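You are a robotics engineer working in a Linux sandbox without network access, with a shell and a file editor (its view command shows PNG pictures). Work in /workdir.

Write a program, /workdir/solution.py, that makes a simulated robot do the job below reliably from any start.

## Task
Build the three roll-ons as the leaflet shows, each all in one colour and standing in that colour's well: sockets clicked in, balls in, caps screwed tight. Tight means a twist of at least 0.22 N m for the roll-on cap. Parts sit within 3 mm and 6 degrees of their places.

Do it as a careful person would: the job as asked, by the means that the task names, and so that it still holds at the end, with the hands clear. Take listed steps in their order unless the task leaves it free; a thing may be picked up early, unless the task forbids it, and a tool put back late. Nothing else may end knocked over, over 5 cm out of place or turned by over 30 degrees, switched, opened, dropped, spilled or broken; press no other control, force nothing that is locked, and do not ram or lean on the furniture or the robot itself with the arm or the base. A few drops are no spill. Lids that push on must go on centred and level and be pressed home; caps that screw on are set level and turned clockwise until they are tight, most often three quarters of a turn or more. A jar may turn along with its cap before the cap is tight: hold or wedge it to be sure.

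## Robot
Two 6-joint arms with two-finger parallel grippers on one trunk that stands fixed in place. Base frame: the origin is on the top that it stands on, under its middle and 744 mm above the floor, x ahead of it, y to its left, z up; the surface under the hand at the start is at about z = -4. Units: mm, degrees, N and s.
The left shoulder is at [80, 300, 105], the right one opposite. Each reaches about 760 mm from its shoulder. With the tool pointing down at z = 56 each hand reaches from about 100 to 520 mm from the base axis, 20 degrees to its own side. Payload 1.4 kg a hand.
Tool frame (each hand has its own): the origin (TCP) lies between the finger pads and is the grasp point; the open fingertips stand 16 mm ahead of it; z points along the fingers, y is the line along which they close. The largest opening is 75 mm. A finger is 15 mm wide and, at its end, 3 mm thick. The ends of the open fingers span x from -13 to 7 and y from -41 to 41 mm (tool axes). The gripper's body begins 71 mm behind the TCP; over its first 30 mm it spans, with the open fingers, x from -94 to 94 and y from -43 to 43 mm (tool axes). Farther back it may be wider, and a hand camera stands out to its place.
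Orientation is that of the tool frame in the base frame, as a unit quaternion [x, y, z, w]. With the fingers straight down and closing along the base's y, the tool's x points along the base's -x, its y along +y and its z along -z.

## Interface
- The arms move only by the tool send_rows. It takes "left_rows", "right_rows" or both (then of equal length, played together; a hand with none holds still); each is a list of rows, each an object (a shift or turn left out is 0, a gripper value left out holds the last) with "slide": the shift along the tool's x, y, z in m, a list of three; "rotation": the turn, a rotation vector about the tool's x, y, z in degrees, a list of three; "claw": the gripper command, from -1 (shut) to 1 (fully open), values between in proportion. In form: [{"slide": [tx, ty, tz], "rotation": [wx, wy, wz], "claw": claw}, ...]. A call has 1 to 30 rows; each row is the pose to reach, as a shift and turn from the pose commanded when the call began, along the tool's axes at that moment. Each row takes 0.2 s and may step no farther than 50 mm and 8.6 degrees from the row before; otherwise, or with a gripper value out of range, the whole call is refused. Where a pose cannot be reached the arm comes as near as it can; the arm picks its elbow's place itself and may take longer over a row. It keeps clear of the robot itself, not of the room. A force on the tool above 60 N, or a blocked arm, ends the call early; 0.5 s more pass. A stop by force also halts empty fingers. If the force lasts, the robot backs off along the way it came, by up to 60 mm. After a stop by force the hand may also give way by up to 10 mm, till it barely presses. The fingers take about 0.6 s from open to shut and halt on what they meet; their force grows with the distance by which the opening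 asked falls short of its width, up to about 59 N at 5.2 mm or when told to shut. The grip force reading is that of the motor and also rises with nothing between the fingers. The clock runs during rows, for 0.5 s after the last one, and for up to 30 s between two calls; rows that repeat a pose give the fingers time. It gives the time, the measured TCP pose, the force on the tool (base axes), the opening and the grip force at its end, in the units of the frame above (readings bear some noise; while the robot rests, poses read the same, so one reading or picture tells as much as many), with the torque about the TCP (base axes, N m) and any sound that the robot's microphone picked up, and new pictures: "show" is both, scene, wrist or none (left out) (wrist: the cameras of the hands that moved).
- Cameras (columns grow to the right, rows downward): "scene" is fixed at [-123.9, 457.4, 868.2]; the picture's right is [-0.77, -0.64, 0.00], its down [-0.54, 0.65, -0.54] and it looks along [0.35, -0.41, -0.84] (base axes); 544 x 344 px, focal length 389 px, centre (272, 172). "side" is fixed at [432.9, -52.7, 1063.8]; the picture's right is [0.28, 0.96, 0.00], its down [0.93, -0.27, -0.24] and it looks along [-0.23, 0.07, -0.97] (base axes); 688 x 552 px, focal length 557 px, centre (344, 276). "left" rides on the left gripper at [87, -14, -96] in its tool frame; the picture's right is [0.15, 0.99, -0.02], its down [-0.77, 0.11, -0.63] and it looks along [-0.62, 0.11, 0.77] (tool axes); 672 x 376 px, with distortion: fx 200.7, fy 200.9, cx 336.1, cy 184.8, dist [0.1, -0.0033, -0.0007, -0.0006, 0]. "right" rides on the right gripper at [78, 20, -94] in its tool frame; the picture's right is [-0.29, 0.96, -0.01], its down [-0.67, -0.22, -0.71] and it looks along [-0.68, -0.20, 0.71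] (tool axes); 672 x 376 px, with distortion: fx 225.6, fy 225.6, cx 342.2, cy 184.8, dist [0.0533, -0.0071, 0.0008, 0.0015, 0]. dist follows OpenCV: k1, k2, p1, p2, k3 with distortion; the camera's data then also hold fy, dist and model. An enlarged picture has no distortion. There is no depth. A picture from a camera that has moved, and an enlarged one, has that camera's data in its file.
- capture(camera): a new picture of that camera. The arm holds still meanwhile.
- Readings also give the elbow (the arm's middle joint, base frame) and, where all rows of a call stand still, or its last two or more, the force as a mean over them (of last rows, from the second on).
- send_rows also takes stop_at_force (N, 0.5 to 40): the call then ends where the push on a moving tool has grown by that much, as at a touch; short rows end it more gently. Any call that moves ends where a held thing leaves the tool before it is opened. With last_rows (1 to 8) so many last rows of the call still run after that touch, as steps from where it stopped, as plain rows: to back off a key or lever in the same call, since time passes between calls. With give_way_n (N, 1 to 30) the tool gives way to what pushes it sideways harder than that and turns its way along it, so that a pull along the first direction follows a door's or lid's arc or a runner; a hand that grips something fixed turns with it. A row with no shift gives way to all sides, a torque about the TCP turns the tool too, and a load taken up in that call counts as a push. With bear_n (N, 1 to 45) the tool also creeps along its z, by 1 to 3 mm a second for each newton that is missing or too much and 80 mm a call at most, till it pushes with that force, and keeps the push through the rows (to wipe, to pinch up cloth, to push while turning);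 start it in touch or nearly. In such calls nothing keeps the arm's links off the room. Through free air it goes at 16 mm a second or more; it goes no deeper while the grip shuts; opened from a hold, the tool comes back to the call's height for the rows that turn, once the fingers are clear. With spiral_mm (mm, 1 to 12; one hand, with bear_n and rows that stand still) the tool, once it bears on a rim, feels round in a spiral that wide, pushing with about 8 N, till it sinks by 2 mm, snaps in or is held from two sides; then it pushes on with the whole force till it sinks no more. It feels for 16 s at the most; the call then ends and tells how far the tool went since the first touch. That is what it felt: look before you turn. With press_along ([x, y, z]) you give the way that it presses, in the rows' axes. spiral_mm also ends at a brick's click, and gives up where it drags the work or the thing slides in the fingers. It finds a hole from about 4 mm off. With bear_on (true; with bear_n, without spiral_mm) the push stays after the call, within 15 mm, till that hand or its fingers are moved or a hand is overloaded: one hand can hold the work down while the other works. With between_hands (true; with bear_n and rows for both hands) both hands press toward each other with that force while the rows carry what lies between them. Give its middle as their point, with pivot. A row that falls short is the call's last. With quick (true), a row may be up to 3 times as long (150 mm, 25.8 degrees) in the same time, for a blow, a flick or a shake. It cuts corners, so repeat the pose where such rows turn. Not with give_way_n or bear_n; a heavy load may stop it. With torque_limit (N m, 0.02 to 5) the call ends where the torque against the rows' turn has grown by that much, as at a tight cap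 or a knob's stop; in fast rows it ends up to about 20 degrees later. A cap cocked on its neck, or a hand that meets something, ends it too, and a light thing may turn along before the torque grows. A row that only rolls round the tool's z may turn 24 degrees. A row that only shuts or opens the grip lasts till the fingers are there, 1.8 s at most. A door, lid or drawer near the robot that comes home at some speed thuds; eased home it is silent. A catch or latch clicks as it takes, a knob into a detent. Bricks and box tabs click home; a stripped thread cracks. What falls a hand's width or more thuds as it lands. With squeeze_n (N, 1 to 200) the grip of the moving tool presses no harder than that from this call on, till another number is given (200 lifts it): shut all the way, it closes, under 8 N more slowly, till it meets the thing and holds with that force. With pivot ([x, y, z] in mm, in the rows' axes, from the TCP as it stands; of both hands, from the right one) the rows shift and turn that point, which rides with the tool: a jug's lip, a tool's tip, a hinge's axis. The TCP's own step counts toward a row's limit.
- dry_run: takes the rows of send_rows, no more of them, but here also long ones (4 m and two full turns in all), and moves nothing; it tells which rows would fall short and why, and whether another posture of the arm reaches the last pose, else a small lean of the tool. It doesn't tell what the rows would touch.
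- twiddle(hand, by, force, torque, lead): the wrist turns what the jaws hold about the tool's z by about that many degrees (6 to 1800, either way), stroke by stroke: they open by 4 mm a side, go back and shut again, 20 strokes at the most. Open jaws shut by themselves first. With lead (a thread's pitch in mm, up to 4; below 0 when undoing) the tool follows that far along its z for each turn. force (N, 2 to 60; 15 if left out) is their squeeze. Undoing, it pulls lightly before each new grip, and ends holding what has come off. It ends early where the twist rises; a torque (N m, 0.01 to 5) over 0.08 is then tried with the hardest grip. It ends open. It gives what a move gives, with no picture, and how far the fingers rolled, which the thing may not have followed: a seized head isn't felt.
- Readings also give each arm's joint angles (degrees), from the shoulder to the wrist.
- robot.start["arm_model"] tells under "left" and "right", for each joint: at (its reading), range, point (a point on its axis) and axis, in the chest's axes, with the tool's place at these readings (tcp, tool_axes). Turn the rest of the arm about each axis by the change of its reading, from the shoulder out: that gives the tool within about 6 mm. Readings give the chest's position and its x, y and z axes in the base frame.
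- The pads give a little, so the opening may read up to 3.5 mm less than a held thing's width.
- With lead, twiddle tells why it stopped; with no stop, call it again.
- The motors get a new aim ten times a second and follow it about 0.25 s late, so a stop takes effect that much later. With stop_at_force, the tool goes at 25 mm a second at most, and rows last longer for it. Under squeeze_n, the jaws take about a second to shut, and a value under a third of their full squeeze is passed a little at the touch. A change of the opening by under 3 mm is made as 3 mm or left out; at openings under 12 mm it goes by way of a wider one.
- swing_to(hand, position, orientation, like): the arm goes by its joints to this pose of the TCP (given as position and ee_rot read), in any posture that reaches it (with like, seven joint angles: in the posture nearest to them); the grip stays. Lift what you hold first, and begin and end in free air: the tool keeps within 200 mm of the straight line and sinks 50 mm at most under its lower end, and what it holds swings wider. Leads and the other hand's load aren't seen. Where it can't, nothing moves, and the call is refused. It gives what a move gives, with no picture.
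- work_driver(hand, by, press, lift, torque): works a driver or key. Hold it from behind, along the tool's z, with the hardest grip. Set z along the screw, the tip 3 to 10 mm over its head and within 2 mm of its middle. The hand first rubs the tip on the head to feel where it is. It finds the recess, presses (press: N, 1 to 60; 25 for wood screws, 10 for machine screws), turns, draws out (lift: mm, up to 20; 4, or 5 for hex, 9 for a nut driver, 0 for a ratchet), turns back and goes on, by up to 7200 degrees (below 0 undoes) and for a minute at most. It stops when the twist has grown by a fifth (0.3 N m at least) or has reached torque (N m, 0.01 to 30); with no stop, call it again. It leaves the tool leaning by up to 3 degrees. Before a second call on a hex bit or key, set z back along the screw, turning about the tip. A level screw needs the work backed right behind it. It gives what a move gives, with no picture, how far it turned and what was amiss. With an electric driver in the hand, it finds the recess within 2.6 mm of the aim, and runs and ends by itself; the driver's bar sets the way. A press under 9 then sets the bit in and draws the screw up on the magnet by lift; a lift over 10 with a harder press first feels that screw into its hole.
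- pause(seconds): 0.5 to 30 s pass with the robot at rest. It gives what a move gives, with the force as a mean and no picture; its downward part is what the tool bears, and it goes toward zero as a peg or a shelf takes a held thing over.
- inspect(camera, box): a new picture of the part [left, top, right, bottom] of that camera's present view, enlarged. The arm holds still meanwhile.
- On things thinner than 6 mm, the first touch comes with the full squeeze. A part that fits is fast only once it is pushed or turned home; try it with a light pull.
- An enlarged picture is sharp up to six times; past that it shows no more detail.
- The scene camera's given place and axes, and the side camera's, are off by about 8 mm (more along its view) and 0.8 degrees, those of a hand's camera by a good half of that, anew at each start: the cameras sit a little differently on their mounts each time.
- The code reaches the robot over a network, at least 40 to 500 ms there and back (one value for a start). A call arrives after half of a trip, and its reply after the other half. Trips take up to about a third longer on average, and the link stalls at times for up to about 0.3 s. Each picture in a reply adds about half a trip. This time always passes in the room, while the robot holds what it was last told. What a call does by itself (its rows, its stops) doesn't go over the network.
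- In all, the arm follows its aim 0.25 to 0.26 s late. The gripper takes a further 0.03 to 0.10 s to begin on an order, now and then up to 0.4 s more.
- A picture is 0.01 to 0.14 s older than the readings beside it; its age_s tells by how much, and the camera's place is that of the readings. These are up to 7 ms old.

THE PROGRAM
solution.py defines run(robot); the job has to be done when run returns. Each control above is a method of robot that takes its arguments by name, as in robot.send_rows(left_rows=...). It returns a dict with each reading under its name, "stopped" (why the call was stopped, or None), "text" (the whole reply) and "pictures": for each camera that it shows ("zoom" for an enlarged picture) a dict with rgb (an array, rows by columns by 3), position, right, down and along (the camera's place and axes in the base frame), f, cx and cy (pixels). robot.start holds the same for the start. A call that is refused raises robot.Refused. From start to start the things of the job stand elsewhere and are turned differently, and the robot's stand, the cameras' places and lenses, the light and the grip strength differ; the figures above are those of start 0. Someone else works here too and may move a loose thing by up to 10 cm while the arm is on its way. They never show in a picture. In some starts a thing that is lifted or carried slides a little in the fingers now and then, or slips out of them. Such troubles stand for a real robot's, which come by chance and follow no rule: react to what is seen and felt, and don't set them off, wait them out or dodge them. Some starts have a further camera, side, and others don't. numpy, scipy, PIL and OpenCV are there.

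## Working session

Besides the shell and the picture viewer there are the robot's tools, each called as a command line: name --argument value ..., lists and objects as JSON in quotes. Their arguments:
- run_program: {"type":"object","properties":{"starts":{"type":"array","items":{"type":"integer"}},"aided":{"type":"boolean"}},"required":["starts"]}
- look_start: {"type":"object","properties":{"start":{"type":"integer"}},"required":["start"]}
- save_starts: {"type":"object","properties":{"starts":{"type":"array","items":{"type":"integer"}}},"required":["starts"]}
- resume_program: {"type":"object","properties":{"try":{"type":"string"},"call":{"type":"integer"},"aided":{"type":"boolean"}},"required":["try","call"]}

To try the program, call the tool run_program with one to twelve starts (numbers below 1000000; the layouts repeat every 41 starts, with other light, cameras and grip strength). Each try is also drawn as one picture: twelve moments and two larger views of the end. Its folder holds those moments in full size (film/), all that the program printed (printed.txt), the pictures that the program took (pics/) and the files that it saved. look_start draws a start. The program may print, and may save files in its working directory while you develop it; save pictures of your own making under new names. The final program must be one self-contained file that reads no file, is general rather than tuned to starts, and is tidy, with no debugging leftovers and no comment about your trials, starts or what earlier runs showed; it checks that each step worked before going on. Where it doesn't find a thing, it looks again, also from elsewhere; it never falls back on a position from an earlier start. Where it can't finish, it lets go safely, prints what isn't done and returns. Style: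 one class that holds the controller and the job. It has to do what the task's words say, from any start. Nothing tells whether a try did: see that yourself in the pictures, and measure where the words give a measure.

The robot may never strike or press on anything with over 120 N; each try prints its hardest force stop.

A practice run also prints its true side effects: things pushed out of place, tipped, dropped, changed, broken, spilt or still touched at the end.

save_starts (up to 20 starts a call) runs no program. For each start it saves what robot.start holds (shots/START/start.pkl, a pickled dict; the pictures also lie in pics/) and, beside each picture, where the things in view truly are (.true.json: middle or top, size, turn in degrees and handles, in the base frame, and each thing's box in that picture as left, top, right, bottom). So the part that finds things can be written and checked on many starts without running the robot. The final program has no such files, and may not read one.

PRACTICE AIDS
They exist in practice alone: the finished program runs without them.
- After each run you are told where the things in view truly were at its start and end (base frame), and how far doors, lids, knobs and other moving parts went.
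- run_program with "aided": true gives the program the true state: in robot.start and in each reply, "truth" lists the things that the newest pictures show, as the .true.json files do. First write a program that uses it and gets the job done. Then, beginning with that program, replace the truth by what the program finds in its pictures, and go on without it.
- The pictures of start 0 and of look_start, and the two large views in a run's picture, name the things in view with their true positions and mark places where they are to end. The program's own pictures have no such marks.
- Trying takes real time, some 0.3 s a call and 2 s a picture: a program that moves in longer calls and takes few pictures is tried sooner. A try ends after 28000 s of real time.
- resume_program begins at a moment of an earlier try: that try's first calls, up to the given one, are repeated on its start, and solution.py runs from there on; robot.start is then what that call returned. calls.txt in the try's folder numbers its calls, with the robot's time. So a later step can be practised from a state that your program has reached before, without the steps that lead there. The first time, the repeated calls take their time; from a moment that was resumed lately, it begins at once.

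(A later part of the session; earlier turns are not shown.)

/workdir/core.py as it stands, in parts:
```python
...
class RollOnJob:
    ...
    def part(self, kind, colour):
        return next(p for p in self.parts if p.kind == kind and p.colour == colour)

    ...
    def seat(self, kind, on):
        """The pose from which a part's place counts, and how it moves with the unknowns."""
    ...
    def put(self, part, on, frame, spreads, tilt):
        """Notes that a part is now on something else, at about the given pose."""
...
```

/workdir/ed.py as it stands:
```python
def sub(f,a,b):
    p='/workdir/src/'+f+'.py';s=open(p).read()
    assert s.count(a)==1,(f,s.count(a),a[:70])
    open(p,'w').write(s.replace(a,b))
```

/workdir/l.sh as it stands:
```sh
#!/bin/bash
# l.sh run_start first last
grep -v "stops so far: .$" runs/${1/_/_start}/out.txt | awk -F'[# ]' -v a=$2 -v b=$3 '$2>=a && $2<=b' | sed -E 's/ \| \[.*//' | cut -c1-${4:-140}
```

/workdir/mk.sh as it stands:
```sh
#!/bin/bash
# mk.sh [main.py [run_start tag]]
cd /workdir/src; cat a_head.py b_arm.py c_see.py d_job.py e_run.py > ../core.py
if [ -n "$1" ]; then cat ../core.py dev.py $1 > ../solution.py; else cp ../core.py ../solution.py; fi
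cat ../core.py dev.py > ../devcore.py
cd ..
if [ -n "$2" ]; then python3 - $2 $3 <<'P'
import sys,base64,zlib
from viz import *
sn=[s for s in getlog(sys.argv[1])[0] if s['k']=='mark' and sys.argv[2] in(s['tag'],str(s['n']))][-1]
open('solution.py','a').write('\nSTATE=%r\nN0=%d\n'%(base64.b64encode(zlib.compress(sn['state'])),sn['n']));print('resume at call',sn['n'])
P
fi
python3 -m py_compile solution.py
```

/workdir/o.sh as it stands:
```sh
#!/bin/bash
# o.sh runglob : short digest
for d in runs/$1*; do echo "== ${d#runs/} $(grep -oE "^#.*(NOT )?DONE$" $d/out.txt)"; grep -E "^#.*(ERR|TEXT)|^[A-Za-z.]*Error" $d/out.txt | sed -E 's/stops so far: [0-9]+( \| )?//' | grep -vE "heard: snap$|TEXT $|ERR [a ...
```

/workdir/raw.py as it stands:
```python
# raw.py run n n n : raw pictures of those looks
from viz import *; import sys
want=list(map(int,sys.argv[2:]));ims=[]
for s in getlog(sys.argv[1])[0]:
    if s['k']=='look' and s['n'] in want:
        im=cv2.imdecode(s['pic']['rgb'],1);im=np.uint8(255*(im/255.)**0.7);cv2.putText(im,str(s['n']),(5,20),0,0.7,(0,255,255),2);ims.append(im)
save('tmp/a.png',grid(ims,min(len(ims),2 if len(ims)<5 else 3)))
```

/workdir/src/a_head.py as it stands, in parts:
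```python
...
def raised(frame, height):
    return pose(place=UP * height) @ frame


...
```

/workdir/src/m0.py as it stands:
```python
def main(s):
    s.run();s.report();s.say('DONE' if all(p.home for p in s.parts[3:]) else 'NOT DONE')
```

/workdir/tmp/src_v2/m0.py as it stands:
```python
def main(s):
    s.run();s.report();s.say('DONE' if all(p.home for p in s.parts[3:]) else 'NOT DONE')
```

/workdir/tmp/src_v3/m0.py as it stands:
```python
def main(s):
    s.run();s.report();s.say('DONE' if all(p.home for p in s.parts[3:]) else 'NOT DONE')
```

View /workdir/tmp/a.png

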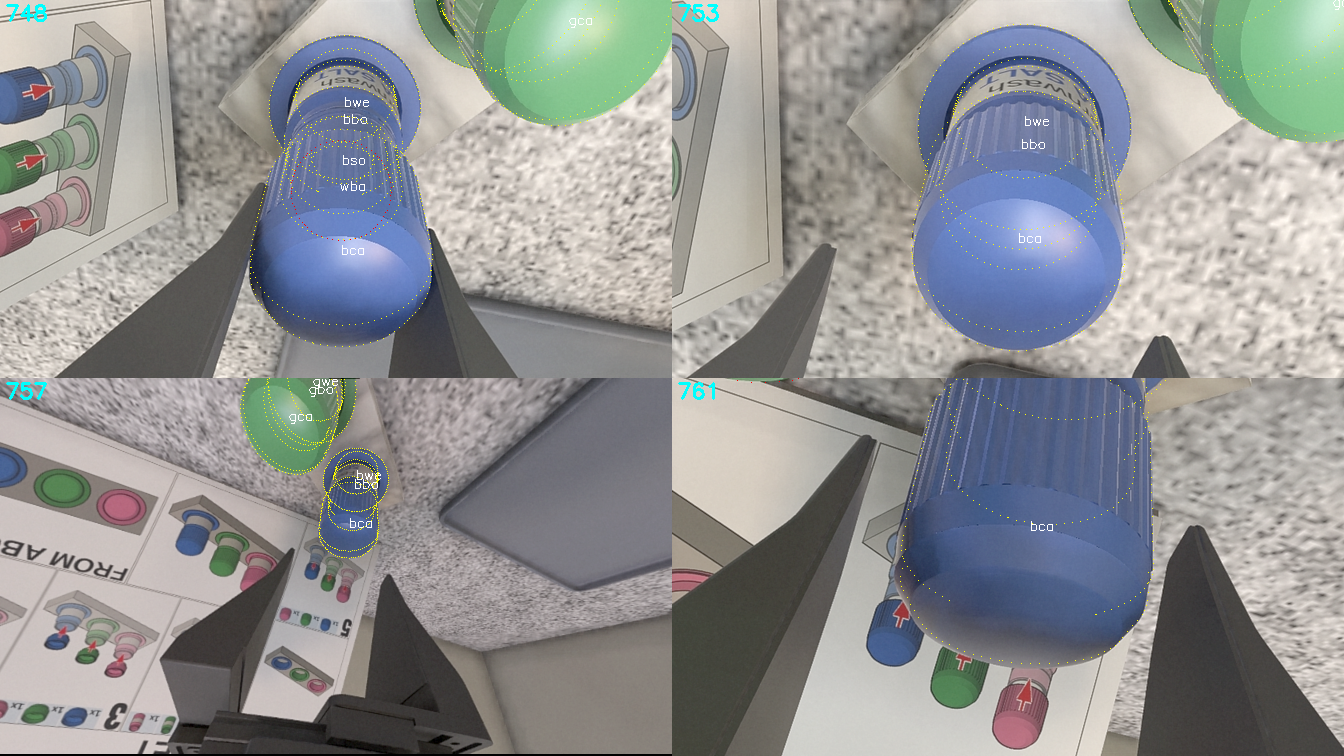

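```bash
cd /workdir && python3 - <<'E'
from ed import sub
sub('d_job','''        self.put(part, target, raised(self.seat(part.kind, target)[0], rest), (2, 2, 4), 4)
''','''        play = 0.5 if part.kind == "cap" else 2
        self.put(part, target, raised(self.seat(part.kind, target)[0], rest), (play, play, 4),
                 2 * play)
''')
E
./mk.sh m0.py && echo ok
```

```text
ok
```

run_program --starts '[44,52,63,67,70,80,0,4,6,7,9,10]'

```text
start 44: the program ran to its end; ended at 1231 s after 623 calls; force stops 0; side effects: none; picture: runs/024_start44/film.png
truly, at the start (base frame, mm): marble holder middle [393.0, 52.0, 13.0], turned 94.0 degrees; roll-on bottle middle [335.0, 454.0, 35.0], turned 121.0 degrees; roller ball middle [238.0, -198.0, 19.0], turned 8.0 degrees; roll-on bottle middle [365.0, -173.0, 35.0], turned -33.0 degrees; roller ball middle [247.0, -276.0, 19.0], turned -84.0 degrees; roll-on bottle middle [372.0, 294.0, 35.0], turned 45.0 degrees; roller ball middle [255.0, -355.0, 19.0], turned -168.0 degrees; ball socket middle [223.0, 453.0, 15.0], turned 170.0 degrees; roll-on cap middle [361.0, 386.0, 25.0], turned 56.0 degrees; ball socket middle [246.0, 308.0, 15.0], turned -12.0 degrees; roll-on cap middle [368.0, -338.0, 25.0], turned 132.0 degrees; ball socket middle [252.0, 372.0, 15.0], turned 178.0 degrees; roll-on cap middle [338.0, -266.0, 25.0], turned 45.0 degrees; parts tray middle [305.0, -270.0, 7.0], turned -84.0 degrees; parts tray middle [292.0, 381.0, 7.0], turned -79.0 degrees; roll-on set leaflet middle [603.0, -12.0, 133.0], turned -91.0 degrees
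truly, at the end (base frame, mm): marble holder middle [392.0, 51.0, 13.0], turned 94.0 degrees; roll-on bottle middle [397.0, -19.0, 38.0], turned 175.0 degrees; roller ball middle [388.0, 123.0, 80.0], turned 115.0 degrees; roll-on bottle middle [393.0, 51.0, 38.0], turned 6.0 degrees; roller ball middle [393.0, 51.0, 80.0], turned 1.0 degrees; roll-on bottle middle [388.0, 123.0, 38.0], turned 116.0 degrees; roller ball middle [397.0, -19.0, 80.0], turned -46.0 degrees; ball socket middle [397.0, -19.0, 73.0], turned 137.0 degrees; roll-on cap middle [397.0, -19.0, 79.0], turned 144.0 degrees; ball socket middle [393.0, 51.0, 73.0], turned -4.0 degrees; roll-on cap middle [393.0, 51.0, 79.0], turned -3.0 degrees; ball socket middle [388.0, 123.0, 73.0], turned -148.0 degrees; roll-on cap middle [388.0, 123.0, 79.0], turned -108.0 degrees; parts tray middle [292.0, 381.0, 7.0], turned -79.0 degrees; parts tray middle [305.0, -270.0, 7.0], turned -84.0 degrees

start 52: the program ran to its end; ended at 1360 s after 795 calls; force stops 0; side effects: none; picture: runs/024_start52/film.png
truly, at the start (base frame, mm): marble holder middle [426.0, 42.0, 9.0], turned 64.0 degrees; roll-on bottle middle [401.0, -200.0, 31.0], turned -34.0 degrees; roller ball middle [273.0, -161.0, 15.0], turned -89.0 degrees; roll-on bottle middle [370.0, -280.0, 31.0], turned -81.0 degrees; roller ball middle [260.0, -238.0, 15.0], turned 139.0 degrees; roll-on bottle middle [413.0, 310.0, 31.0], turned 159.0 degrees; roller ball middle [246.0, -315.0, 15.0], turned 113.0 degrees; ball socket middle [342.0, 479.0, 11.0], turned -38.0 degrees; roll-on cap middle [428.0, 376.0, 21.0], turned 48.0 degrees; ball socket middle [330.0, 394.0, 11.0], turned 49.0 degrees; roll-on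 cap middle [441.0, 441.0, 21.0], turned -118.0 degrees; ball socket middle [310.0, 331.0, 11.0], turned -41.0 degrees; roll-on cap middle [351.0, -340.0, 21.0], turned 85.0 degrees; parts tray middle [382.0, 389.0, 3.0], turned -98.0 degrees; parts tray middle [322.0, -249.0, 3.0], turned -100.0 degrees; roll-on set leaflet middle [645.0, 8.0, 128.0], turned -97.0 degrees
truly, at the end (base frame, mm): marble holder middle [425.0, 43.0, 9.0], turned 64.0 degrees; roll-on bottle middle [393.0, -23.0, 35.0], turned 7.0 degrees; roller ball middle [393.0, -23.0, 78.0], turned -61.0 degrees; roll-on bottle middle [424.0, 43.0, 35.0], turned -31.0 degrees; roller ball middle [456.0, 108.0, 78.0], turned -126.0 degrees; roll-on bottle middle [456.0, 108.0, 35.0], turned 170.0 degrees; roller ball middle [424.0, 43.0, 78.0], turned -145.0 degrees; ball socket middle [393.0, -23.0, 70.0], turned 1.0 degrees; roll-on cap middle [393.0, -23.0, 76.0], turned 176.0 degrees; ball socket middle [424.0, 43.0, 70.0], turned -40.0 degrees; roll-on cap middle [424.0, 43.0, 76.0], turned 136.0 degrees; ball socket middle [456.0, 108.0, 70.0], turned -66.0 degrees; roll-on cap middle [456.0, 108.0, 76.0], turned 25.0 degrees; parts tray middle [322.0, -249.0, 3.0], turned -100.0 degrees; parts tray middle [382.0, 389.0, 3.0], turned -98.0 degrees

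start 63: the program ran to its end; ended at 1123 s after 634 calls; force stops 0; side effects: none; picture: runs/024_start63/film.png
truly, at the start (base frame, mm): marble holder middle [430.0, 64.0, 12.0], turned 53.0 degrees; roll-on bottle middle [377.0, 430.0, 35.0], turned 21.0 degrees; roller ball middle [294.0, -205.0, 18.0], turned 101.0 degrees; roll-on bottle middle [394.0, -301.0, 35.0], turned -21.0 degrees; roller ball middle [284.0, -283.0, 18.0], turned -42.0 degrees; roll-on bottle middle [444.0, -217.0, 35.0], turned -54.0 degrees; roller ball middle [274.0, -361.0, 18.0], turned -105.0 degrees; ball socket middle [265.0, 298.0, 14.0], turned -95.0 degrees; roll-on cap middle [387.0, -394.0, 24.0], turned 122.0 degrees; ball socket middle [243.0, 359.0, 14.0], turned -93.0 degrees; roll-on cap middle [378.0, 365.0, 24.0], turned -70.0 degrees; roll-on cap middle [380.0, 292.0, 24.0], turned -144.0 degrees; parts tray middle [349.0, -291.0, 5.0], turned -97.0 degrees; parts tray middle [325.0, 367.0, 5.0], turned -92.0 degrees; roll-on set leaflet middle [661.0, 1.0, 130.0], turned -87.0 degrees
truly, at the end (base frame, mm): marble holder middle [430.0, 64.0, 12.0], turned 53.0 degrees; roll-on bottle middle [383.0, 4.0, 39.0], turned -38.0 degrees; roller ball middle [477.0, 123.0, 84.0], turned 122.0 degrees; roll-on bottle middle [430.0, 63.0, 39.0], turned 59.0 degrees; roller ball middle [383.0, 4.0, 84.0], turned 30.0 degrees; roll-on bottle middle [477.0, 123.0, 39.0], turned -16.0 degrees; roller ball middle [430.0, 64.0, 84.0], turned -6.0 degrees; ball socket middle [383.0, 4.0, 76.0], turned -27.0 degrees; roll-on cap middle [383.0, 4.0, 82.0], turned 124.0 degrees; ball socket middle [430.0, 63.0, 76.0], turned -47.0 degrees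; roll-on cap middle [430.0, 63.0, 82.0], turned -170.0 degrees; ball socket middle [477.0, 123.0, 76.0], turned 96.0 degrees; roll-on cap middle [477.0, 123.0, 82.0], turned 168.0 degrees; parts tray middle [325.0, 367.0, 5.0], turned -92.0 degrees; parts tray middle [348.0, -291.0, 5.0], turned -97.0 degrees

start 67: the program ran to its end; ended at 1058 s after 631 calls; force stops 0; side effects: none; picture: runs/024_start67/film.png
truly, at the start (base frame, mm): marble holder middle [376.0, 132.0, 10.0], turned 71.0 degrees; roll-on bottle middle [408.0, -114.0, 32.0], turned -130.0 degrees; roller ball middle [292.0, -120.0, 16.0], turned 52.0 degrees; roll-on bottle middle [390.0, 352.0, 32.0], turned 86.0 degrees; roller ball middle [309.0, -205.0, 16.0], turned -147.0 degrees; roll-on bottle middle [365.0, 445.0, 32.0], turned 121.0 degrees; roller ball middle [326.0, -290.0, 16.0], turned 158.0 degrees; ball socket middle [261.0, 431.0, 12.0], turned 159.0 degrees; roll-on cap middle [355.0, 520.0, 22.0], turned -128.0 degrees; ball socket middle [296.0, 351.0, 12.0], turned -71.0 degrees; roll-on cap middle [397.0, -188.0, 22.0], turned 51.0 degrees; ball socket middle [224.0, 485.0, 12.0], turned -155.0 degrees; roll-on cap middle [427.0, -268.0, 22.0], turned -92.0 degrees; parts tray middle [309.0, 444.0, 4.0], turned -71.0 degrees; parts tray middle [364.0, -194.0, 4.0], turned -79.0 degrees
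truly, at the end (base frame, mm): marble holder middle [380.0, 139.0, 10.0], turned 71.0 degrees; roll-on bottle middle [357.0, 72.0, 36.0], turned 64.0 degrees; roll-on bottle middle [380.0, 139.0, 36.0], turned 123.0 degrees; roll-on bottle middle [403.0, 206.0, 36.0], turned -170.0 degrees; roll-on cap middle [357.0, 72.0, 76.0], turned 18.0 degrees; roll-on cap middle [380.0, 139.0, 76.0], turned -39.0 degrees; roll-on cap middle [403.0, 206.0, 76.0], turned -166.0 degrees; parts tray middle [309.0, 444.0, 4.0], turned -71.0 degrees; parts tray middle [364.0, -194.0, 4.0], turned -79.0 degrees

start 70: the program ran to its end; ended at 1121 s after 582 calls; force stops 0; side effects: none; picture: runs/024_start70/film.png
truly, at the start (base frame, mm): marble holder middle [314.0, 248.0, 12.0], turned -173.0 degrees; roll-on bottle middle [309.0, 426.0, 36.0], turned 46.0 degrees; roller ball middle [277.0, -45.0, 18.0], turned 146.0 degrees; roll-on bottle middle [295.0, 553.0, 36.0], turned 92.0 degrees; roller ball middle [303.0, -128.0, 18.0], turned -32.0 degrees; roll-on bottle middle [393.0, -85.0, 36.0], turned -12.0 degrees; roller ball middle [321.0, -236.0, 18.0], turned 148.0 degrees; ball socket middle [148.0, 613.0, 14.0], turned -179.0 degrees; roll-on cap middle [395.0, -22.0, 25.0], turned 15.0 degrees; ball socket middle [172.0, 499.0, 14.0], turned -8.0 degrees; roll-on cap middle [423.0, -185.0, 25.0], turned 92.0 degrees; ball socket middle [180.0, 405.0, 14.0], turned -10.0 degrees; roll-on cap middle [265.0, 626.0, 25.0], turned -95.0 degrees; parts tray middle [359.0, -110.0, 5.0], turned -72.0 degrees; roll-on set leaflet middle [614.0, 168.0, 130.0], turned -84.0 degrees; parts tray middle [227.0, 525.0, 5.0], turned -82.0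 degrees
truly, at the end (base frame, mm): marble holder middle [313.0, 248.0, 12.0], turned -173.0 degrees; roller ball middle [392.0, 259.0, 86.0], turned -128.0 degrees; roll-on bottle middle [313.0, 248.0, 40.0], turned 71.0 degrees; roller ball middle [313.0, 248.0, 87.0], turned 87.0 degrees; roll-on bottle middle [235.0, 239.0, 40.0], turned 165.0 degrees; roller ball middle [235.0, 240.0, 87.0], turned -93.0 degrees; ball socket middle [392.0, 259.0, 78.0], turned 137.0 degrees; roll-on cap middle [392.0, 259.0, 85.0], turned 76.0 degrees; ball socket middle [313.0, 248.0, 78.0], turned -11.0 degrees; roll-on cap middle [313.0, 248.0, 85.0], turned 45.0 degrees; ball socket middle [235.0, 239.0, 78.0], turned -16.0 degrees; roll-on cap middle [235.0, 239.0, 85.0], turned 158.0 degrees; parts tray middle [227.0, 525.0, 5.0], turned -82.0 degrees; parts tray middle [359.0, -110.0, 5.0], turned -72.0 degrees

start 80: the program ran to its end; ended at 1070 s after 646 calls; force stops 0; side effects: none; picture: runs/024_start80/film.png
truly, at the start (base frame, mm): marble holder middle [370.0, -64.0, 12.0], turned 90.0 degrees; roll-on bottle middle [373.0, -320.0, 36.0], turned -178.0 degrees; roller ball middle [261.0, -249.0, 18.0], turned 95.0 degrees; roll-on bottle middle [428.0, 312.0, 36.0], turned -106.0 degrees; roller ball middle [236.0, -344.0, 18.0], turned -142.0 degrees; roll-on bottle middle [404.0, -256.0, 36.0], turned 174.0 degrees; roller ball middle [252.0, -402.0, 18.0], turned 59.0 degrees; ball socket middle [299.0, 229.0, 14.0], turned 144.0 degrees; roll-on cap middle [423.0, 237.0, 25.0], turned 39.0 degrees; ball socket middle [293.0, 175.0, 14.0], turned -3.0 degrees; roll-on cap middle [367.0, -397.0, 25.0], turned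 -88.0 degrees; ball socket middle [345.0, 307.0, 14.0], turned 17.0 degrees; roll-on cap middle [423.0, 134.0, 25.0], turned -101.0 degrees; parts tray middle [373.0, 230.0, 4.0], turned -96.0 degrees; parts tray middle [317.0, -329.0, 4.0], turned -93.0 degrees; roll-on set leaflet middle [657.0, -45.0, 130.0], turned -99.0 degrees
truly, at the end (base frame, mm): marble holder middle [370.0, -64.0, 12.0], turned 90.0 degrees; roll-on bottle middle [370.0, -144.0, 40.0], turned 0.0 degrees; roller ball middle [369.0, 16.0, 88.0], turned -166.0 degrees; roll-on bottle middle [370.0, -64.0, 40.0], turned -180.0 degrees; roller ball middle [369.0, -144.0, 89.0], turned 15.0 degrees; roll-on bottle middle [369.0, 16.0, 40.0], turned -5.0 degrees; roller ball middle [370.0, -64.0, 88.0], turned 147.0 degrees; ball socket middle [369.0, -144.0, 81.0], turned -141.0 degrees; roll-on cap middle [370.0, -144.0, 86.0], turned -95.0 degrees; ball socket middle [370.0, -64.0, 80.0], turned -2.0 degrees; roll-on cap middle [370.0, -64.0, 86.0], turned -108.0 degrees; ball socket middle [369.0, 16.0, 80.0], turned 25.0 degrees; roll-on cap middle [369.0, 16.0, 86.0], turned 135.0 degrees; parts tray middle [317.0, -329.0, 4.0], turned -93.0 degrees; parts tray middle [373.0, 230.0, 4.0], turned -96.0 degrees

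start 0: the program ran to its end; ended at 1197 s after 765 calls; force stops 0; side effects: none; picture: runs/024_start0/film.png
truly, at the start (base frame, mm): marble holder middle [346.0, 25.0, 11.0], turned -29.0 degrees; roll-on bottle middle [405.0, 301.0, 36.0], turned -100.0 degrees; roller ball middle [257.0, -221.0, 18.0], turned 117.0 degrees; roll-on bottle middle [364.0, 372.0, 36.0], turned -67.0 degrees; roller ball middle [256.0, -301.0, 18.0], turned 123.0 degrees; roll-on bottle middle [374.0, 214.0, 36.0], turned 124.0 degrees; roller ball middle [255.0, -381.0, 18.0], turned 121.0 degrees; ball socket middle [247.0, 302.0, 13.0], turned -138.0 degrees; roll-on cap middle [370.0, -368.0, 25.0], turned -41.0 degrees; ball socket middle [247.0, 370.0, 13.0], turned -136.0 degrees; roll-on cap middle [369.0, -304.0, 25.0], turned -65.0 degrees; ball socket middle [238.0, 245.0, 13.0], turned -97.0 degrees; roll-on cap middle [375.0, -214.0, 25.0], turned 94.0 degrees; parts tray middle [317.0, 310.0, 4.0], turned -91.0 degrees; parts tray middle [316.0, -302.0, 4.0], turned -91.0 degrees; roll-on set leaflet middle [612.0, 50.0, 129.0], turned -91.0 degrees
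truly, at the end (base frame, mm): marble holder middle [346.0, 25.0, 11.0], turned -30.0 degrees; roll-on bottle middle [275.0, 67.0, 40.0], turned -75.0 degrees; roller ball middle [418.0, -15.0, 89.0], turned -164.0 degrees; roll-on bottle middle [345.0, 25.0, 40.0], turned -118.0 degrees; roller ball middle [345.0, 25.0, 89.0], turned 176.0 degrees; roll-on bottle middle [418.0, -15.0, 40.0], turned -95.0 degrees; roller ball middle [275.0, 67.0, 89.0], turned -116.0 degrees; ball socket middle [275.0, 67.0, 80.0], turned 168.0 degrees; roll-on cap middle [275.0, 67.0, 87.0], turned -40.0 degrees; ball socket middle [345.0, 25.0, 80.0], turned 133.0 degrees; roll-on cap middle [345.0, 25.0, 87.0], turned 178.0 degrees; ball socket middle [418.0, -15.0, 80.0], turned 2.0 degrees; roll-on cap middle [418.0, -15.0, 87.0], turned -51.0 degrees; parts tray middle [316.0, -302.0, 4.0], turned -91.0 degrees; parts tray middle [317.0, 310.0, 4.0], turned -91.0 degrees

start 4: the program ran to its end; ended at 1129 s after 617 calls; force stops 0; side effects: none; picture: runs/024_start4/film.png
truly, at the start (base frame, mm): marble holder middle [338.0, -24.0, 4.0], turned 5.0 degrees; roll-on bottle middle [404.0, 321.0, 25.0], turned -126.0 degrees; roller ball middle [218.0, -245.0, 9.0], turned -53.0 degrees; roll-on bottle middle [396.0, 392.0, 25.0], turned -92.0 degrees; roller ball middle [221.0, -327.0, 9.0], turned 69.0 degrees; roll-on bottle middle [412.0, 254.0, 25.0], turned -70.0 degrees; roller ball middle [224.0, -408.0, 9.0], turned 178.0 degrees; ball socket middle [260.0, 399.0, 6.0], turned 105.0 degrees; roll-on cap middle [365.0, -391.0, 15.0], turned -83.0 degrees; ball socket middle [266.0, 324.0, 6.0], turned -51.0 degrees; roll-on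 cap middle [324.0, -310.0, 15.0], turned -150.0 degrees; ball socket middle [301.0, 238.0, 6.0], turned 114.0 degrees; roll-on cap middle [313.0, -245.0, 15.0], turned 136.0 degrees; parts tray middle [347.0, 313.0, -3.0], turned -86.0 degrees; parts tray middle [278.0, -325.0, -3.0], turned -88.0 degrees; roll-on set leaflet middle [597.0, -70.0, 123.0], turned -84.0 degrees
truly, at the end (base frame, mm): marble holder middle [338.0, -24.0, 4.0], turned 5.0 degrees; roll-on bottle middle [267.0, -30.0, 29.0], turned 134.0 degrees; roller ball middle [408.0, -17.0, 71.0], turned 62.0 degrees; roll-on bottle middle [338.0, -24.0, 29.0], turned -73.0 degrees; roller ball middle [267.0, -30.0, 70.0], turned -131.0 degrees; roll-on bottle middle [408.0, -17.0, 29.0], turned -58.0 degrees; roller ball middle [338.0, -24.0, 70.0], turned -52.0 degrees; ball socket middle [267.0, -30.0, 63.0], turned 73.0 degrees; roll-on cap middle [267.0, -30.0, 69.0], turned 154.0 degrees; ball socket middle [338.0, -24.0, 63.0], turned 6.0 degrees; roll-on cap middle [338.0, -24.0, 69.0], turned 111.0 degrees; ball socket middle [408.0, -17.0, 63.0], turned 133.0 degrees; roll-on cap middle [408.0, -17.0, 69.0], turned -3.0 degrees; parts tray middle [278.0, -325.0, -3.0], turned -88.0 degrees; parts tray middle [347.0, 313.0, -3.0], turned -86.0 degrees

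start 6: the program ran to its end; ended at 998 s after 602 calls; force stops 0; side effects: none; picture: runs/024_start6/film.png
truly, at the start (base frame, mm): marble holder middle [364.0, -12.0, 8.0], turned -80.0 degrees; roll-on bottle middle [388.0, -348.0, 30.0], turned -15.0 degrees; roller ball middle [270.0, -244.0, 14.0], turned -167.0 degrees; roll-on bottle middle [410.0, 365.0, 30.0], turned 125.0 degrees; roller ball middle [269.0, -331.0, 14.0], turned -26.0 degrees; roll-on bottle middle [410.0, -408.0, 30.0], turned -159.0 degrees; roller ball middle [268.0, -418.0, 14.0], turned 18.0 degrees; ball socket middle [288.0, 378.0, 10.0], turned 77.0 degrees; roll-on cap middle [362.0, 177.0, 20.0], turned 30.0 degrees; ball socket middle [259.0, 319.0, 10.0], turned -81.0 degrees; roll-on cap middle [383.0, 284.0, 20.0], turned 101.0 degrees; ball socket middle [263.0, 203.0, 10.0], turned 17.0 degrees; roll-on cap middle [418.0, -235.0, 20.0], turned 34.0 degrees; parts tray middle [325.0, 283.0, 1.0], turned -98.0 degrees; parts tray middle [329.0, -332.0, 1.0], turned -91.0 degrees; roll-on set leaflet middle [633.0, -33.0, 127.0], turned -93.0 degrees
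truly, at the end (base frame, mm): marble holder middle [364.0, -13.0, 8.0], turned -79.0 degrees; roll-on bottle middle [350.0, 58.0, 34.0], turned 145.0 degrees; roller ball middle [377.0, -84.0, 77.0], turned -124.0 degrees; roll-on bottle middle [364.0, -13.0, 34.0], turned 136.0 degrees; roll-on bottle middle [377.0, -84.0, 34.0], turned -53.0 degrees; roller ball middle [350.0, 58.0, 77.0], turned 171.0 degrees; ball socket middle [350.0, 58.0, 69.0], turned 88.0 degrees; roll-on cap middle [350.0, 58.0, 75.0], turned -81.0 degrees; ball socket middle [364.0, -13.0, 69.0], turned -80.0 degrees; roll-on cap middle [364.0, -13.0, 75.0], turned -42.0 degrees; ball socket middle [377.0, -84.0, 69.0], turned -14.0 degrees; roll-on cap middle [377.0, -84.0, 75.0], turned 12.0 degrees; parts tray middle [329.0, -332.0, 1.0], turned -91.0 degrees; parts tray middle [325.0, 283.0, 1.0], turned -98.0 degrees

start 7: the program ran to its end; ended at 1041 s after 674 calls; force stops 0; side effects: none; picture: runs/024_start7/film.png
truly, at the start (base frame, mm): marble holder middle [245.0, 45.0, 13.0], turned -143.0 degrees; roll-on bottle middle [349.0, 343.0, 35.0], turned 157.0 degrees; roller ball middle [226.0, -159.0, 19.0], turned 14.0 degrees; roll-on bottle middle [317.0, 432.0, 35.0], turned 163.0 degrees; roller ball middle [219.0, -245.0, 19.0], turned 168.0 degrees; roll-on bottle middle [355.0, -165.0, 35.0], turned 175.0 degrees; roller ball middle [213.0, -331.0, 19.0], turned -119.0 degrees; ball socket middle [220.0, 272.0, 15.0], turned 158.0 degrees; roll-on cap middle [343.0, -233.0, 25.0], turned 4.0 degrees; ball socket middle [227.0, 422.0, 15.0], turned 157.0 degrees; roll-on cap middle [317.0, -362.0, 25.0], turned 70.0 degrees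; ball socket middle [205.0, 346.0, 15.0], turned -158.0 degrees; roll-on cap middle [348.0, 278.0, 25.0], turned 64.0 degrees; parts tray middle [286.0, 352.0, 6.0], turned -88.0 degrees; parts tray middle [275.0, -249.0, 6.0], turned -94.0 degrees; roll-on set leaflet middle [573.0, 102.0, 131.0], turned -87.0 degrees
truly, at the end (base frame, mm): marble holder middle [245.0, 45.0, 13.0], turned -143.0 degrees; roll-on bottle middle [305.0, 91.0, 39.0], turned 72.0 degrees; roller ball middle [185.0, 0.0, 84.0], turned 103.0 degrees; roll-on bottle middle [245.0, 45.0, 39.0], turned 143.0 degrees; roller ball middle [245.0, 45.0, 84.0], turned -58.0 degrees; roll-on bottle middle [185.0, 0.0, 39.0], turned -142.0 degrees; roller ball middle [305.0, 91.0, 84.0], turned 21.0 degrees; ball socket middle [305.0, 91.0, 76.0], turned 111.0 degrees; roll-on cap middle [305.0, 91.0, 82.0], turned -41.0 degrees; ball socket middle [245.0, 45.0, 76.0], turned 112.0 degrees; roll-on cap middle [245.0, 45.0, 82.0], turned 58.0 degrees; roll-on cap middle [185.0, 0.0, 82.0], turned -115.0 degrees; parts tray middle [275.0, -249.0, 6.0], turned -94.0 degrees; parts tray middle [286.0, 352.0, 6.0], turned -88.0 degrees; roll-on set leaflet middle [573.0, 102.0, 131.0], turned -87.0 degrees

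start 9: the program ran to its end; ended at 1096 s after 603 calls; force stops 0; side effects: none; picture: runs/024_start9/film.png
truly, at the start (base frame, mm): marble holder middle [366.0, 56.0, 11.0], turned 51.0 degrees; roll-on bottle middle [422.0, 437.0, 34.0], turned -110.0 degrees; roller ball middle [231.0, -156.0, 17.0], turned -134.0 degrees; roll-on bottle middle [400.0, -227.0, 34.0], turned 146.0 degrees; roller ball middle [256.0, -231.0, 17.0], turned -177.0 degrees; roll-on bottle middle [454.0, 247.0, 34.0], turned 141.0 degrees; roller ball middle [257.0, -316.0, 17.0], turned -174.0 degrees; ball socket middle [313.0, 418.0, 13.0], turned -135.0 degrees; roll-on cap middle [396.0, -127.0, 24.0], turned 140.0 degrees; ball socket middle [303.0, 352.0, 13.0], turned -30.0 degrees; roll-on cap middle [406.0, -311.0, 24.0], turned -140.0 degrees; ball socket middle [304.0, 258.0, 13.0], turned 44.0 degrees; roll-on cap middle [446.0, 347.0, 24.0], turned 97.0 degrees; parts tray middle [376.0, 348.0, 4.0], turned -91.0 degrees; parts tray middle [321.0, -230.0, 4.0], turned -89.0 degrees; roll-on set leaflet middle [656.0, 40.0, 129.0], turned -97.0 degrees
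truly, at the end (base frame, mm): marble holder middle [366.0, 56.0, 11.0], turned 51.0 degrees; roll-on bottle middle [316.0, -5.0, 38.0], turned -139.0 degrees; roller ball middle [316.0, -5.0, 84.0], turned -84.0 degrees; roll-on bottle middle [366.0, 56.0, 38.0], turned -142.0 degrees; roller ball middle [415.0, 116.0, 84.0], turned -143.0 degrees; roll-on bottle middle [415.0, 116.0, 38.0], turned 144.0 degrees; ball socket middle [316.0, -5.0, 76.0], turned -123.0 degrees; roll-on cap middle [316.0, -5.0, 83.0], turned 91.0 degrees; ball socket middle [366.0, 56.0, 76.0], turned -45.0 degrees; roll-on cap middle [366.0, 56.0, 83.0], turned -164.0 degrees; ball socket middle [415.0, 116.0, 76.0], turned 34.0 degrees; roll-on cap middle [415.0, 116.0, 83.0], turned 18.0 degrees; parts tray middle [321.0, -230.0, 4.0], turned -89.0 degrees; parts tray middle [376.0, 348.0, 4.0], turned -91.0 degrees

start 10: the program ran to its end; ended at 891 s after 567 calls; force stops 0; side effects: none; picture: runs/024_start10/film.png
truly, at the start (base frame, mm): marble holder middle [339.0, 6.0, 7.0], turned -48.0 degrees; roll-on bottle middle [408.0, 203.0, 30.0], turned -80.0 degrees; roller ball middle [322.0, -180.0, 13.0], turned -68.0 degrees; roll-on bottle middle [433.0, 289.0, 30.0], turned -148.0 degrees; roller ball middle [312.0, -265.0, 13.0], turned -2.0 degrees; roll-on bottle middle [402.0, 375.0, 30.0], turned 61.0 degrees; roller ball middle [322.0, -330.0, 13.0], turned -138.0 degrees; ball socket middle [284.0, 318.0, 9.0], turned 97.0 degrees; roll-on cap middle [408.0, -350.0, 20.0], turned 102.0 degrees; ball socket middle [271.0, 239.0, 9.0], turned -118.0 degrees; roll-on cap middle [447.0, -280.0, 20.0], turned 11.0 degrees; ball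 socket middle [304.0, 393.0, 9.0], turned -24.0 degrees; roll-on cap middle [444.0, -177.0, 20.0], turned 2.0 degrees; parts tray middle [350.0, 310.0, 0.0], turned -98.0 degrees; parts tray middle [370.0, -272.0, 0.0], turned -97.0 degrees; roll-on set leaflet middle [655.0, 7.0, 126.0], turned -85.0 degrees
truly, at the end (base frame, mm): marble holder middle [339.0, 6.0, 7.0], turned -48.0 degrees; roll-on bottle middle [289.0, 63.0, 35.0], turned -70.0 degrees; roller ball middle [289.0, 63.0, 80.0], turned 5.0 degrees; roll-on bottle middle [339.0, 6.0, 35.0], turned -37.0 degrees; roller ball middle [339.0, 6.0, 80.0], turned -165.0 degrees; roll-on bottle middle [390.0, -52.0, 35.0], turned 55.0 degrees; roller ball middle [390.0, -52.0, 80.0], turned -42.0 degrees; ball socket middle [289.0, 63.0, 72.0], turned 85.0 degrees; roll-on cap middle [289.0, 63.0, 79.0], turned 59.0 degrees; ball socket middle [339.0, 6.0, 72.0], turned 8.0 degrees; roll-on cap middle [339.0, 6.0, 79.0], turned 48.0 degrees; ball socket middle [390.0, -52.0, 72.0], turned -39.0 degrees; roll-on cap middle [390.0, -52.0, 79.0], turned -89.0 degrees; parts tray middle [350.0, 310.0, 0.0], turned -98.0 degrees; parts tray middle [370.0, -272.0, 0.0], turned -97.0 degrees
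```

```bash
cd /workdir; ./o.sh 024; ls runs/024_start0; cat runs/024_start0/printed.txt | head -5
```

```text
== 024_start0 #765 1197.2 DONE
#253 stopped in row 3 (left hand): the held thing left the tool
#258 it does not go in
#270 stopped in row 3 (left hand): the held thing left the tool
#333 it does not go in
== 024_start10 #567 891.2 DONE
== 024_start4 #617 1128.8 DONE
== 024_start44 #623 1230.6 DONE
#55 something has been moved #166
== 024_start52 #795 1359.6 DONE
#416 the pink bottle is not to be seen
#432 something has been moved
== 024_start6 #602 997.7 DONE
== 024_start63 #634 1123.2 DONE
#323 stopped in row 3 (left hand): the held thing left the tool
== 024_start67 #631 1057.9 DONE
#69 something has been moved
#539 it sits askew
== 024_start7 #674 1041.2 DONE
#393 the fingers did not get round it
== 024_start70 #582 1121.0 DONE
== 024_start80 #646 1069.6 DONE
#88 something has been moved
== 024_start9 #603 1096.0 DONE
#122 the pink socket is not to be seen
calls.txt
film
film.png
log.pkl
out.txt
pics
printed.txt
solution.py
```

View /workdir/runs/024_start67/film.png

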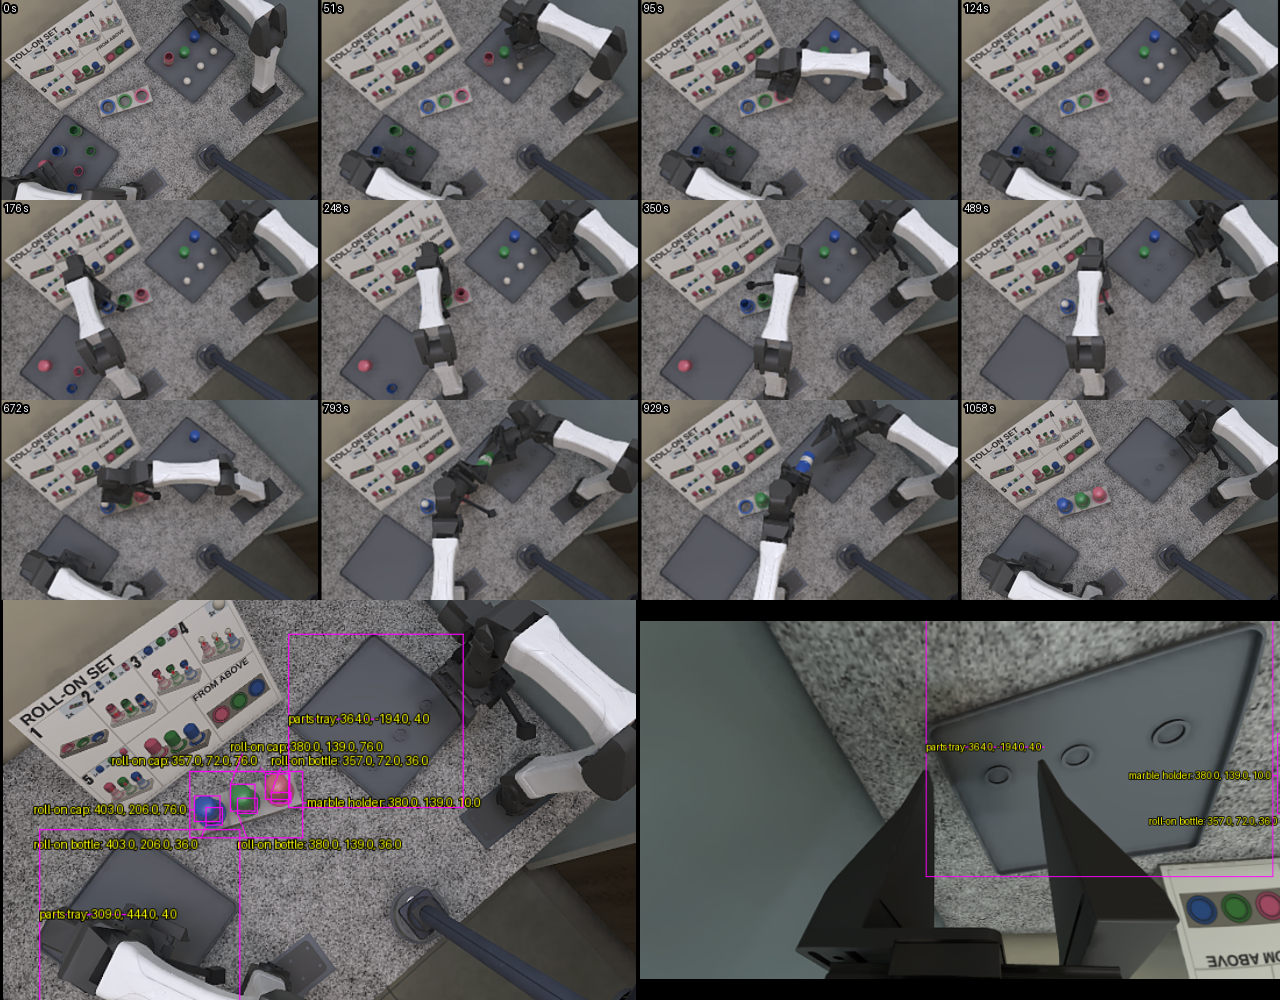

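```bash
cd /workdir && ./l.sh 024_0 232 290 120 | grep -v "look\|loosen" | cut -d' ' -f1,3-; echo; ./l.sh 024_0 312 345 120 | grep -v "look\|loosen"| cut -d' ' -f1,3-; echo; grep -h "bear\|^#[0-9]* [0-9.]* press" runs/024*/out.txt | awk '/press/{p=$4" "$6;next} /w [12][0-9]\./{print p,$0}' | sed -E 's/#[0-9]+ [0-9.]+ +bear . //' | awk 'NR%3==0' | head -20
```

```text
#239  bear l [-0.2 0.6 20.6] moved [-3.3 -2. -7.8] w 23.2
#243  off wba [-0. 0. 5.5] tilt 0.0
#243  off wba [-0. 0. 5.5] tilt 0.0
#253 TEXT stopped in row 3 (left hand): the held thing left the tool; the commanded pose is now the measured one
#254 ERR command stopped in row 3 (left hand): the held thing left the tool; the commanded pose is now the measure
#254  bear l [0. 0.1 1.9] moved [-0.7 0.1 -4. ] w 22.8
#258  off wba [-0. 0. 2.7] tilt 0.0
#258  off wba [-0. 0. 2.7] tilt 0.0
#258 ERR advance it does not go in
#258 MARK pba real 403 cpu 32
#258 press left lean 0
#270 TEXT stopped in row 3 (left hand): the held thing left the tool; the commanded pose is now the measured one
#271 ERR command stopped in row 3 (left hand): the held thing left the tool; the commanded pose is now the measure
#271  bear l [0.3 0.1 0.2] moved [ 1.9 0.5 -4. ] w 22.4
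#275  off wba [-0. 0. 0.5] tilt 0.0
#275  off wba [-0. 0. 0.5] tilt 0.0
#275 MARK gba real 421 cpu 33
#275 plan wba right 60.1 [0. 0.] lean 16 
#284  grip wba -1.2
#288  off wba [ 3. -6.3 31.9] tilt 0.0 F [4. 3. 3.3] w 33.6

#312  bear l [-1.1 2.5 20.6] moved [-2. -2.1 -7.3] w 23.2
#316  off wba [0. 0. 7.5] tilt 0.0
#316  off wba [0. 0. 7.5] tilt 0.0
#329  bear l [ 0.2 0.2 34.7] moved [ -3.7 -2.3 -20.4] w 23.2
#333  off wba [0. 0. 6.2] tilt 0.0
#333  off wba [0. 0. 6.2] tilt 0.0
#333 ERR advance it does not go in
#333 MARK gba real 493 cpu 38
#333 press left lean 0
#343  bear l [-1.8 1. 20.1] moved [-1.5 -2.1 -8.2] w 22.4

left 0 [0.3 0.1 0.2] moved [ 1.9 0.5 -4. ] w 22.4
left 0 [-1.8 1. 20.1] moved [-1.5 -2.1 -8.2] w 22.4
left 8 [ 0. 0.2 35.7] moved [ -5.7 -2.6 -24. ] w 23.6
right 0 [-0.7 0.7 20.5] moved [ -0.5 -1.6 -12.7] w 21.1
right 4 [-1.8 -1.9 21.8] moved [-3.6 -1.3 -8.6] w 19.2
left 0 [-0.5 1. 20.8] moved [ -3.7 -2.1 -11.6] w 19.0
right 0 [-0.8 0.3 34.6] moved [ -0.8 -3.7 -21.1] w 19.2
left 0 [-3.4 1.4 24.3] moved [ -1.1 0.5 -10. ] w 19.7
right 0 [-1.4 -1.7 21.8] moved [ -1.2 -0.6 -11.5] w 19.2
left 0 [-2.6 1.5 19.6] moved [ 1.6 0.6 -15. ] w 20.7
left 0 [-1.7 0.1 23.4] moved [-1.7 -1.3 -8.1] w 19.0
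left 0 [ 0.5 0.2 24.3] moved [-2.9 1.2 -8.5] w 21.5
left 0 [ 0.2 -0.7 21.3] moved [ -1.8 -1.5 -12.2] w 21.5
right 0 [-1.3 -0.2 22.2] moved [ 0.1 -2.4 -11. ] w 21.6
left 0 [-0.7 1.2 21.7] moved [ -1.2 -0.1 -10.5] w 21.1
```

```bash
cd /workdir && ./l.sh 024_52 398 440 130 | cut -d' ' -f1,3- | grep -v tq; echo; ./l.sh 024_67 528 550 130| cut -d' ' -f1,3-; echo; ./l.sh 024_7 384 400 130| cut -d' ' -f1,3-; echo; ./l.sh 024_44 158 168 130| cut -d' ' -f1,3-
```

```text
#398 look l f367 pwe gwe bwe pbo gbo bbo pso gso bso wba wba pca(2) UNSEEN wba gap0.21
#398  off pca [-4.1 2.2 39.4] tilt 0.4 F [ 4. -2.7 1.8] w 43.3
#400 look l f369 pwe gwe bwe pbo gbo bbo pso gso bso wba wba UNSEEN pca UNSEEN wba
#400  off pca [-0.8 0.3 31.7] tilt 0.3 F [-1.3 0.3 0.9] w 43.3
#401  off pca [ 0.6 -0.5 5. ] tilt 0.5 F [ 3.7 -4.9 1.5] w 43.3
#402  twist -70 of -70 [-3.1 1.4 7.3]
#405  loosen pbo held 1.9
#405 look l f462 pbo pca gap0.79
#407 look l f500 pbo pca gap0.06
#410 look r f537 pwe UNSEEN pbo UNSEEN pca
#412 look r f362 pwe UNSEEN pbo UNSEEN pca
#413 look r f236
#415 look r f660 pwe UNSEEN pbo
#416 look r f236 pwe
#416 ERR advance the pink bottle is not to be seen
#420 MARK pbo real 762 cpu 53
#423 look l f494 pbo pca gap0.08
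#425 look r f543 pwe UNSEEN pbo UNSEEN pca
#428 look r f364 pwe UNSEEN pbo UNSEEN pca
#429 look r f236 pwe
#431 look r f674 pwe UNSEEN pbo
#432  loosen pbo held 9.0
#432 look r f236 pwe pbo(9) pca(9)
#432 ERR advance something has been moved
#436 MARK pbo real 838 cpu 55
#439  loosen pbo held 9.2
#439 look l f455 pbo(9) pca(9) gap1.08

#528 look r f566 bca gap0.11
#530 look r f392 gwe bwe gbo bbo bso wba gca bca gap0.10
#530  off bca [-1. -2.6 38.5] tilt 0.5 F [3.3 3.7 0.9] w 42.2
#532 look r f392 gwe bwe gbo bbo bso gca bca UNSEEN wba gap0.07
#532  off bca [-0. -1.2 30.7] tilt 0.3 F [3.4 4.1 1.1] w 42.2
#534 look r f392 gwe bwe gbo bbo bso gca bca UNSEEN wba gap0.08
#534  off bca [ 0.6 0.4 31.8] tilt 0.5 F [-1.4 -3.2 -1.3] w 42.2
#535  off bca [ 2.7 3.1 12.3] tilt 1.8 F [-2. -2.8 -1.2] w 42.2
#539  loosen bca 8.2
#539 look r f747 bca(8) UNSEEN bbo
#539  off bca [5.6 6. 5.3] tilt 0.7
#539 ERR advance it sits askew
#539 MARK bca real 1281 cpu 67
#539 plan bca left 61.6 [ 0. 45.] lean 0 
#543  loosen bwe 11.0
#543 look l f246 bwe(9) bbo(9) bca(3)
#547 look l f759 bwe bbo bca(3)
#549  grip bca -1.2
#550 look l f567 gwe bwe gbo bbo bso gca bca gap0.19

#384  loosen pbo held 1.9
#384 look l f392 pwe gwe bwe pbo(3) gbo bbo gso bso wba pca(3) gap0.99
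#384  off pca [0. 0. 2.5] tilt 0.3
#388  twist 229 of 251 [0.3 1.5 1. ]
#390 look r f546 pbo(3) pca(3)
#393 ERR advance the fingers did not get round it
#397 MARK pbo real 762 cpu 52
#398  loosen pbo held 2.7
#398 look l f388 pwe gwe bwe pbo(3) gbo bbo gso bso wba pca(3) gap1.68
#398  off pca [0. 0. 2.4] tilt 0.3

#158 TEXT heard: snap
#158  bear l [-1.3 0.6 24.3] moved [ 0.9 -0. -11.2] w 35.4
#162 look l f728 gwe bwe gbo bbo gso bso
#162  off bso [-0.4 -0. -0.4] tilt 1.2
#162  off bso [-0.1 -0. -0.6] tilt 0.1
#162 MARK pba real 351 cpu 30
#162 plan wba right 63.5 [ 0. -60.] lean 8 
#166  loosen wba 37.3
#166 look r f198 wba(38) wba gca bca
#166 ERR advance something has been moved
#166 MARK pba real 358 cpu 31
#166 plan wba right 58.2 [ 0. -15.] lean 16 
#168 look r f198 wba wba gca bca
```

```bash
cd /workdir && export OMP_NUM_THREADS=1 && ./l.sh 024_0 343 350 100 | cut -d' ' -f1,3-; python3 raw.py 024_0 243 258 275 316 333 347 && python3 -c "
import cv2;a=cv2.imread('tmp/a.png');cv2.imwrite('tmp/a.png',cv2.resize(a,None,fx=.7,fy=.7,interpolation=cv2.INTER_AREA))"
```

```text
#343  bear l [-1.8 1. 20.1] moved [-1.5 -2.1 -8.2] w 22.4
#347 look l f971 pwe gwe bwe pbo gbo bbo pso gso bso wba(3)
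#347  off wba [0. 0. 3.7] tilt 0.0
#347  off wba [0. 0. 3.7] tilt 0.0
#349 look l f1011 pwe gwe bwe pbo gbo bbo pso gso bso wba
```

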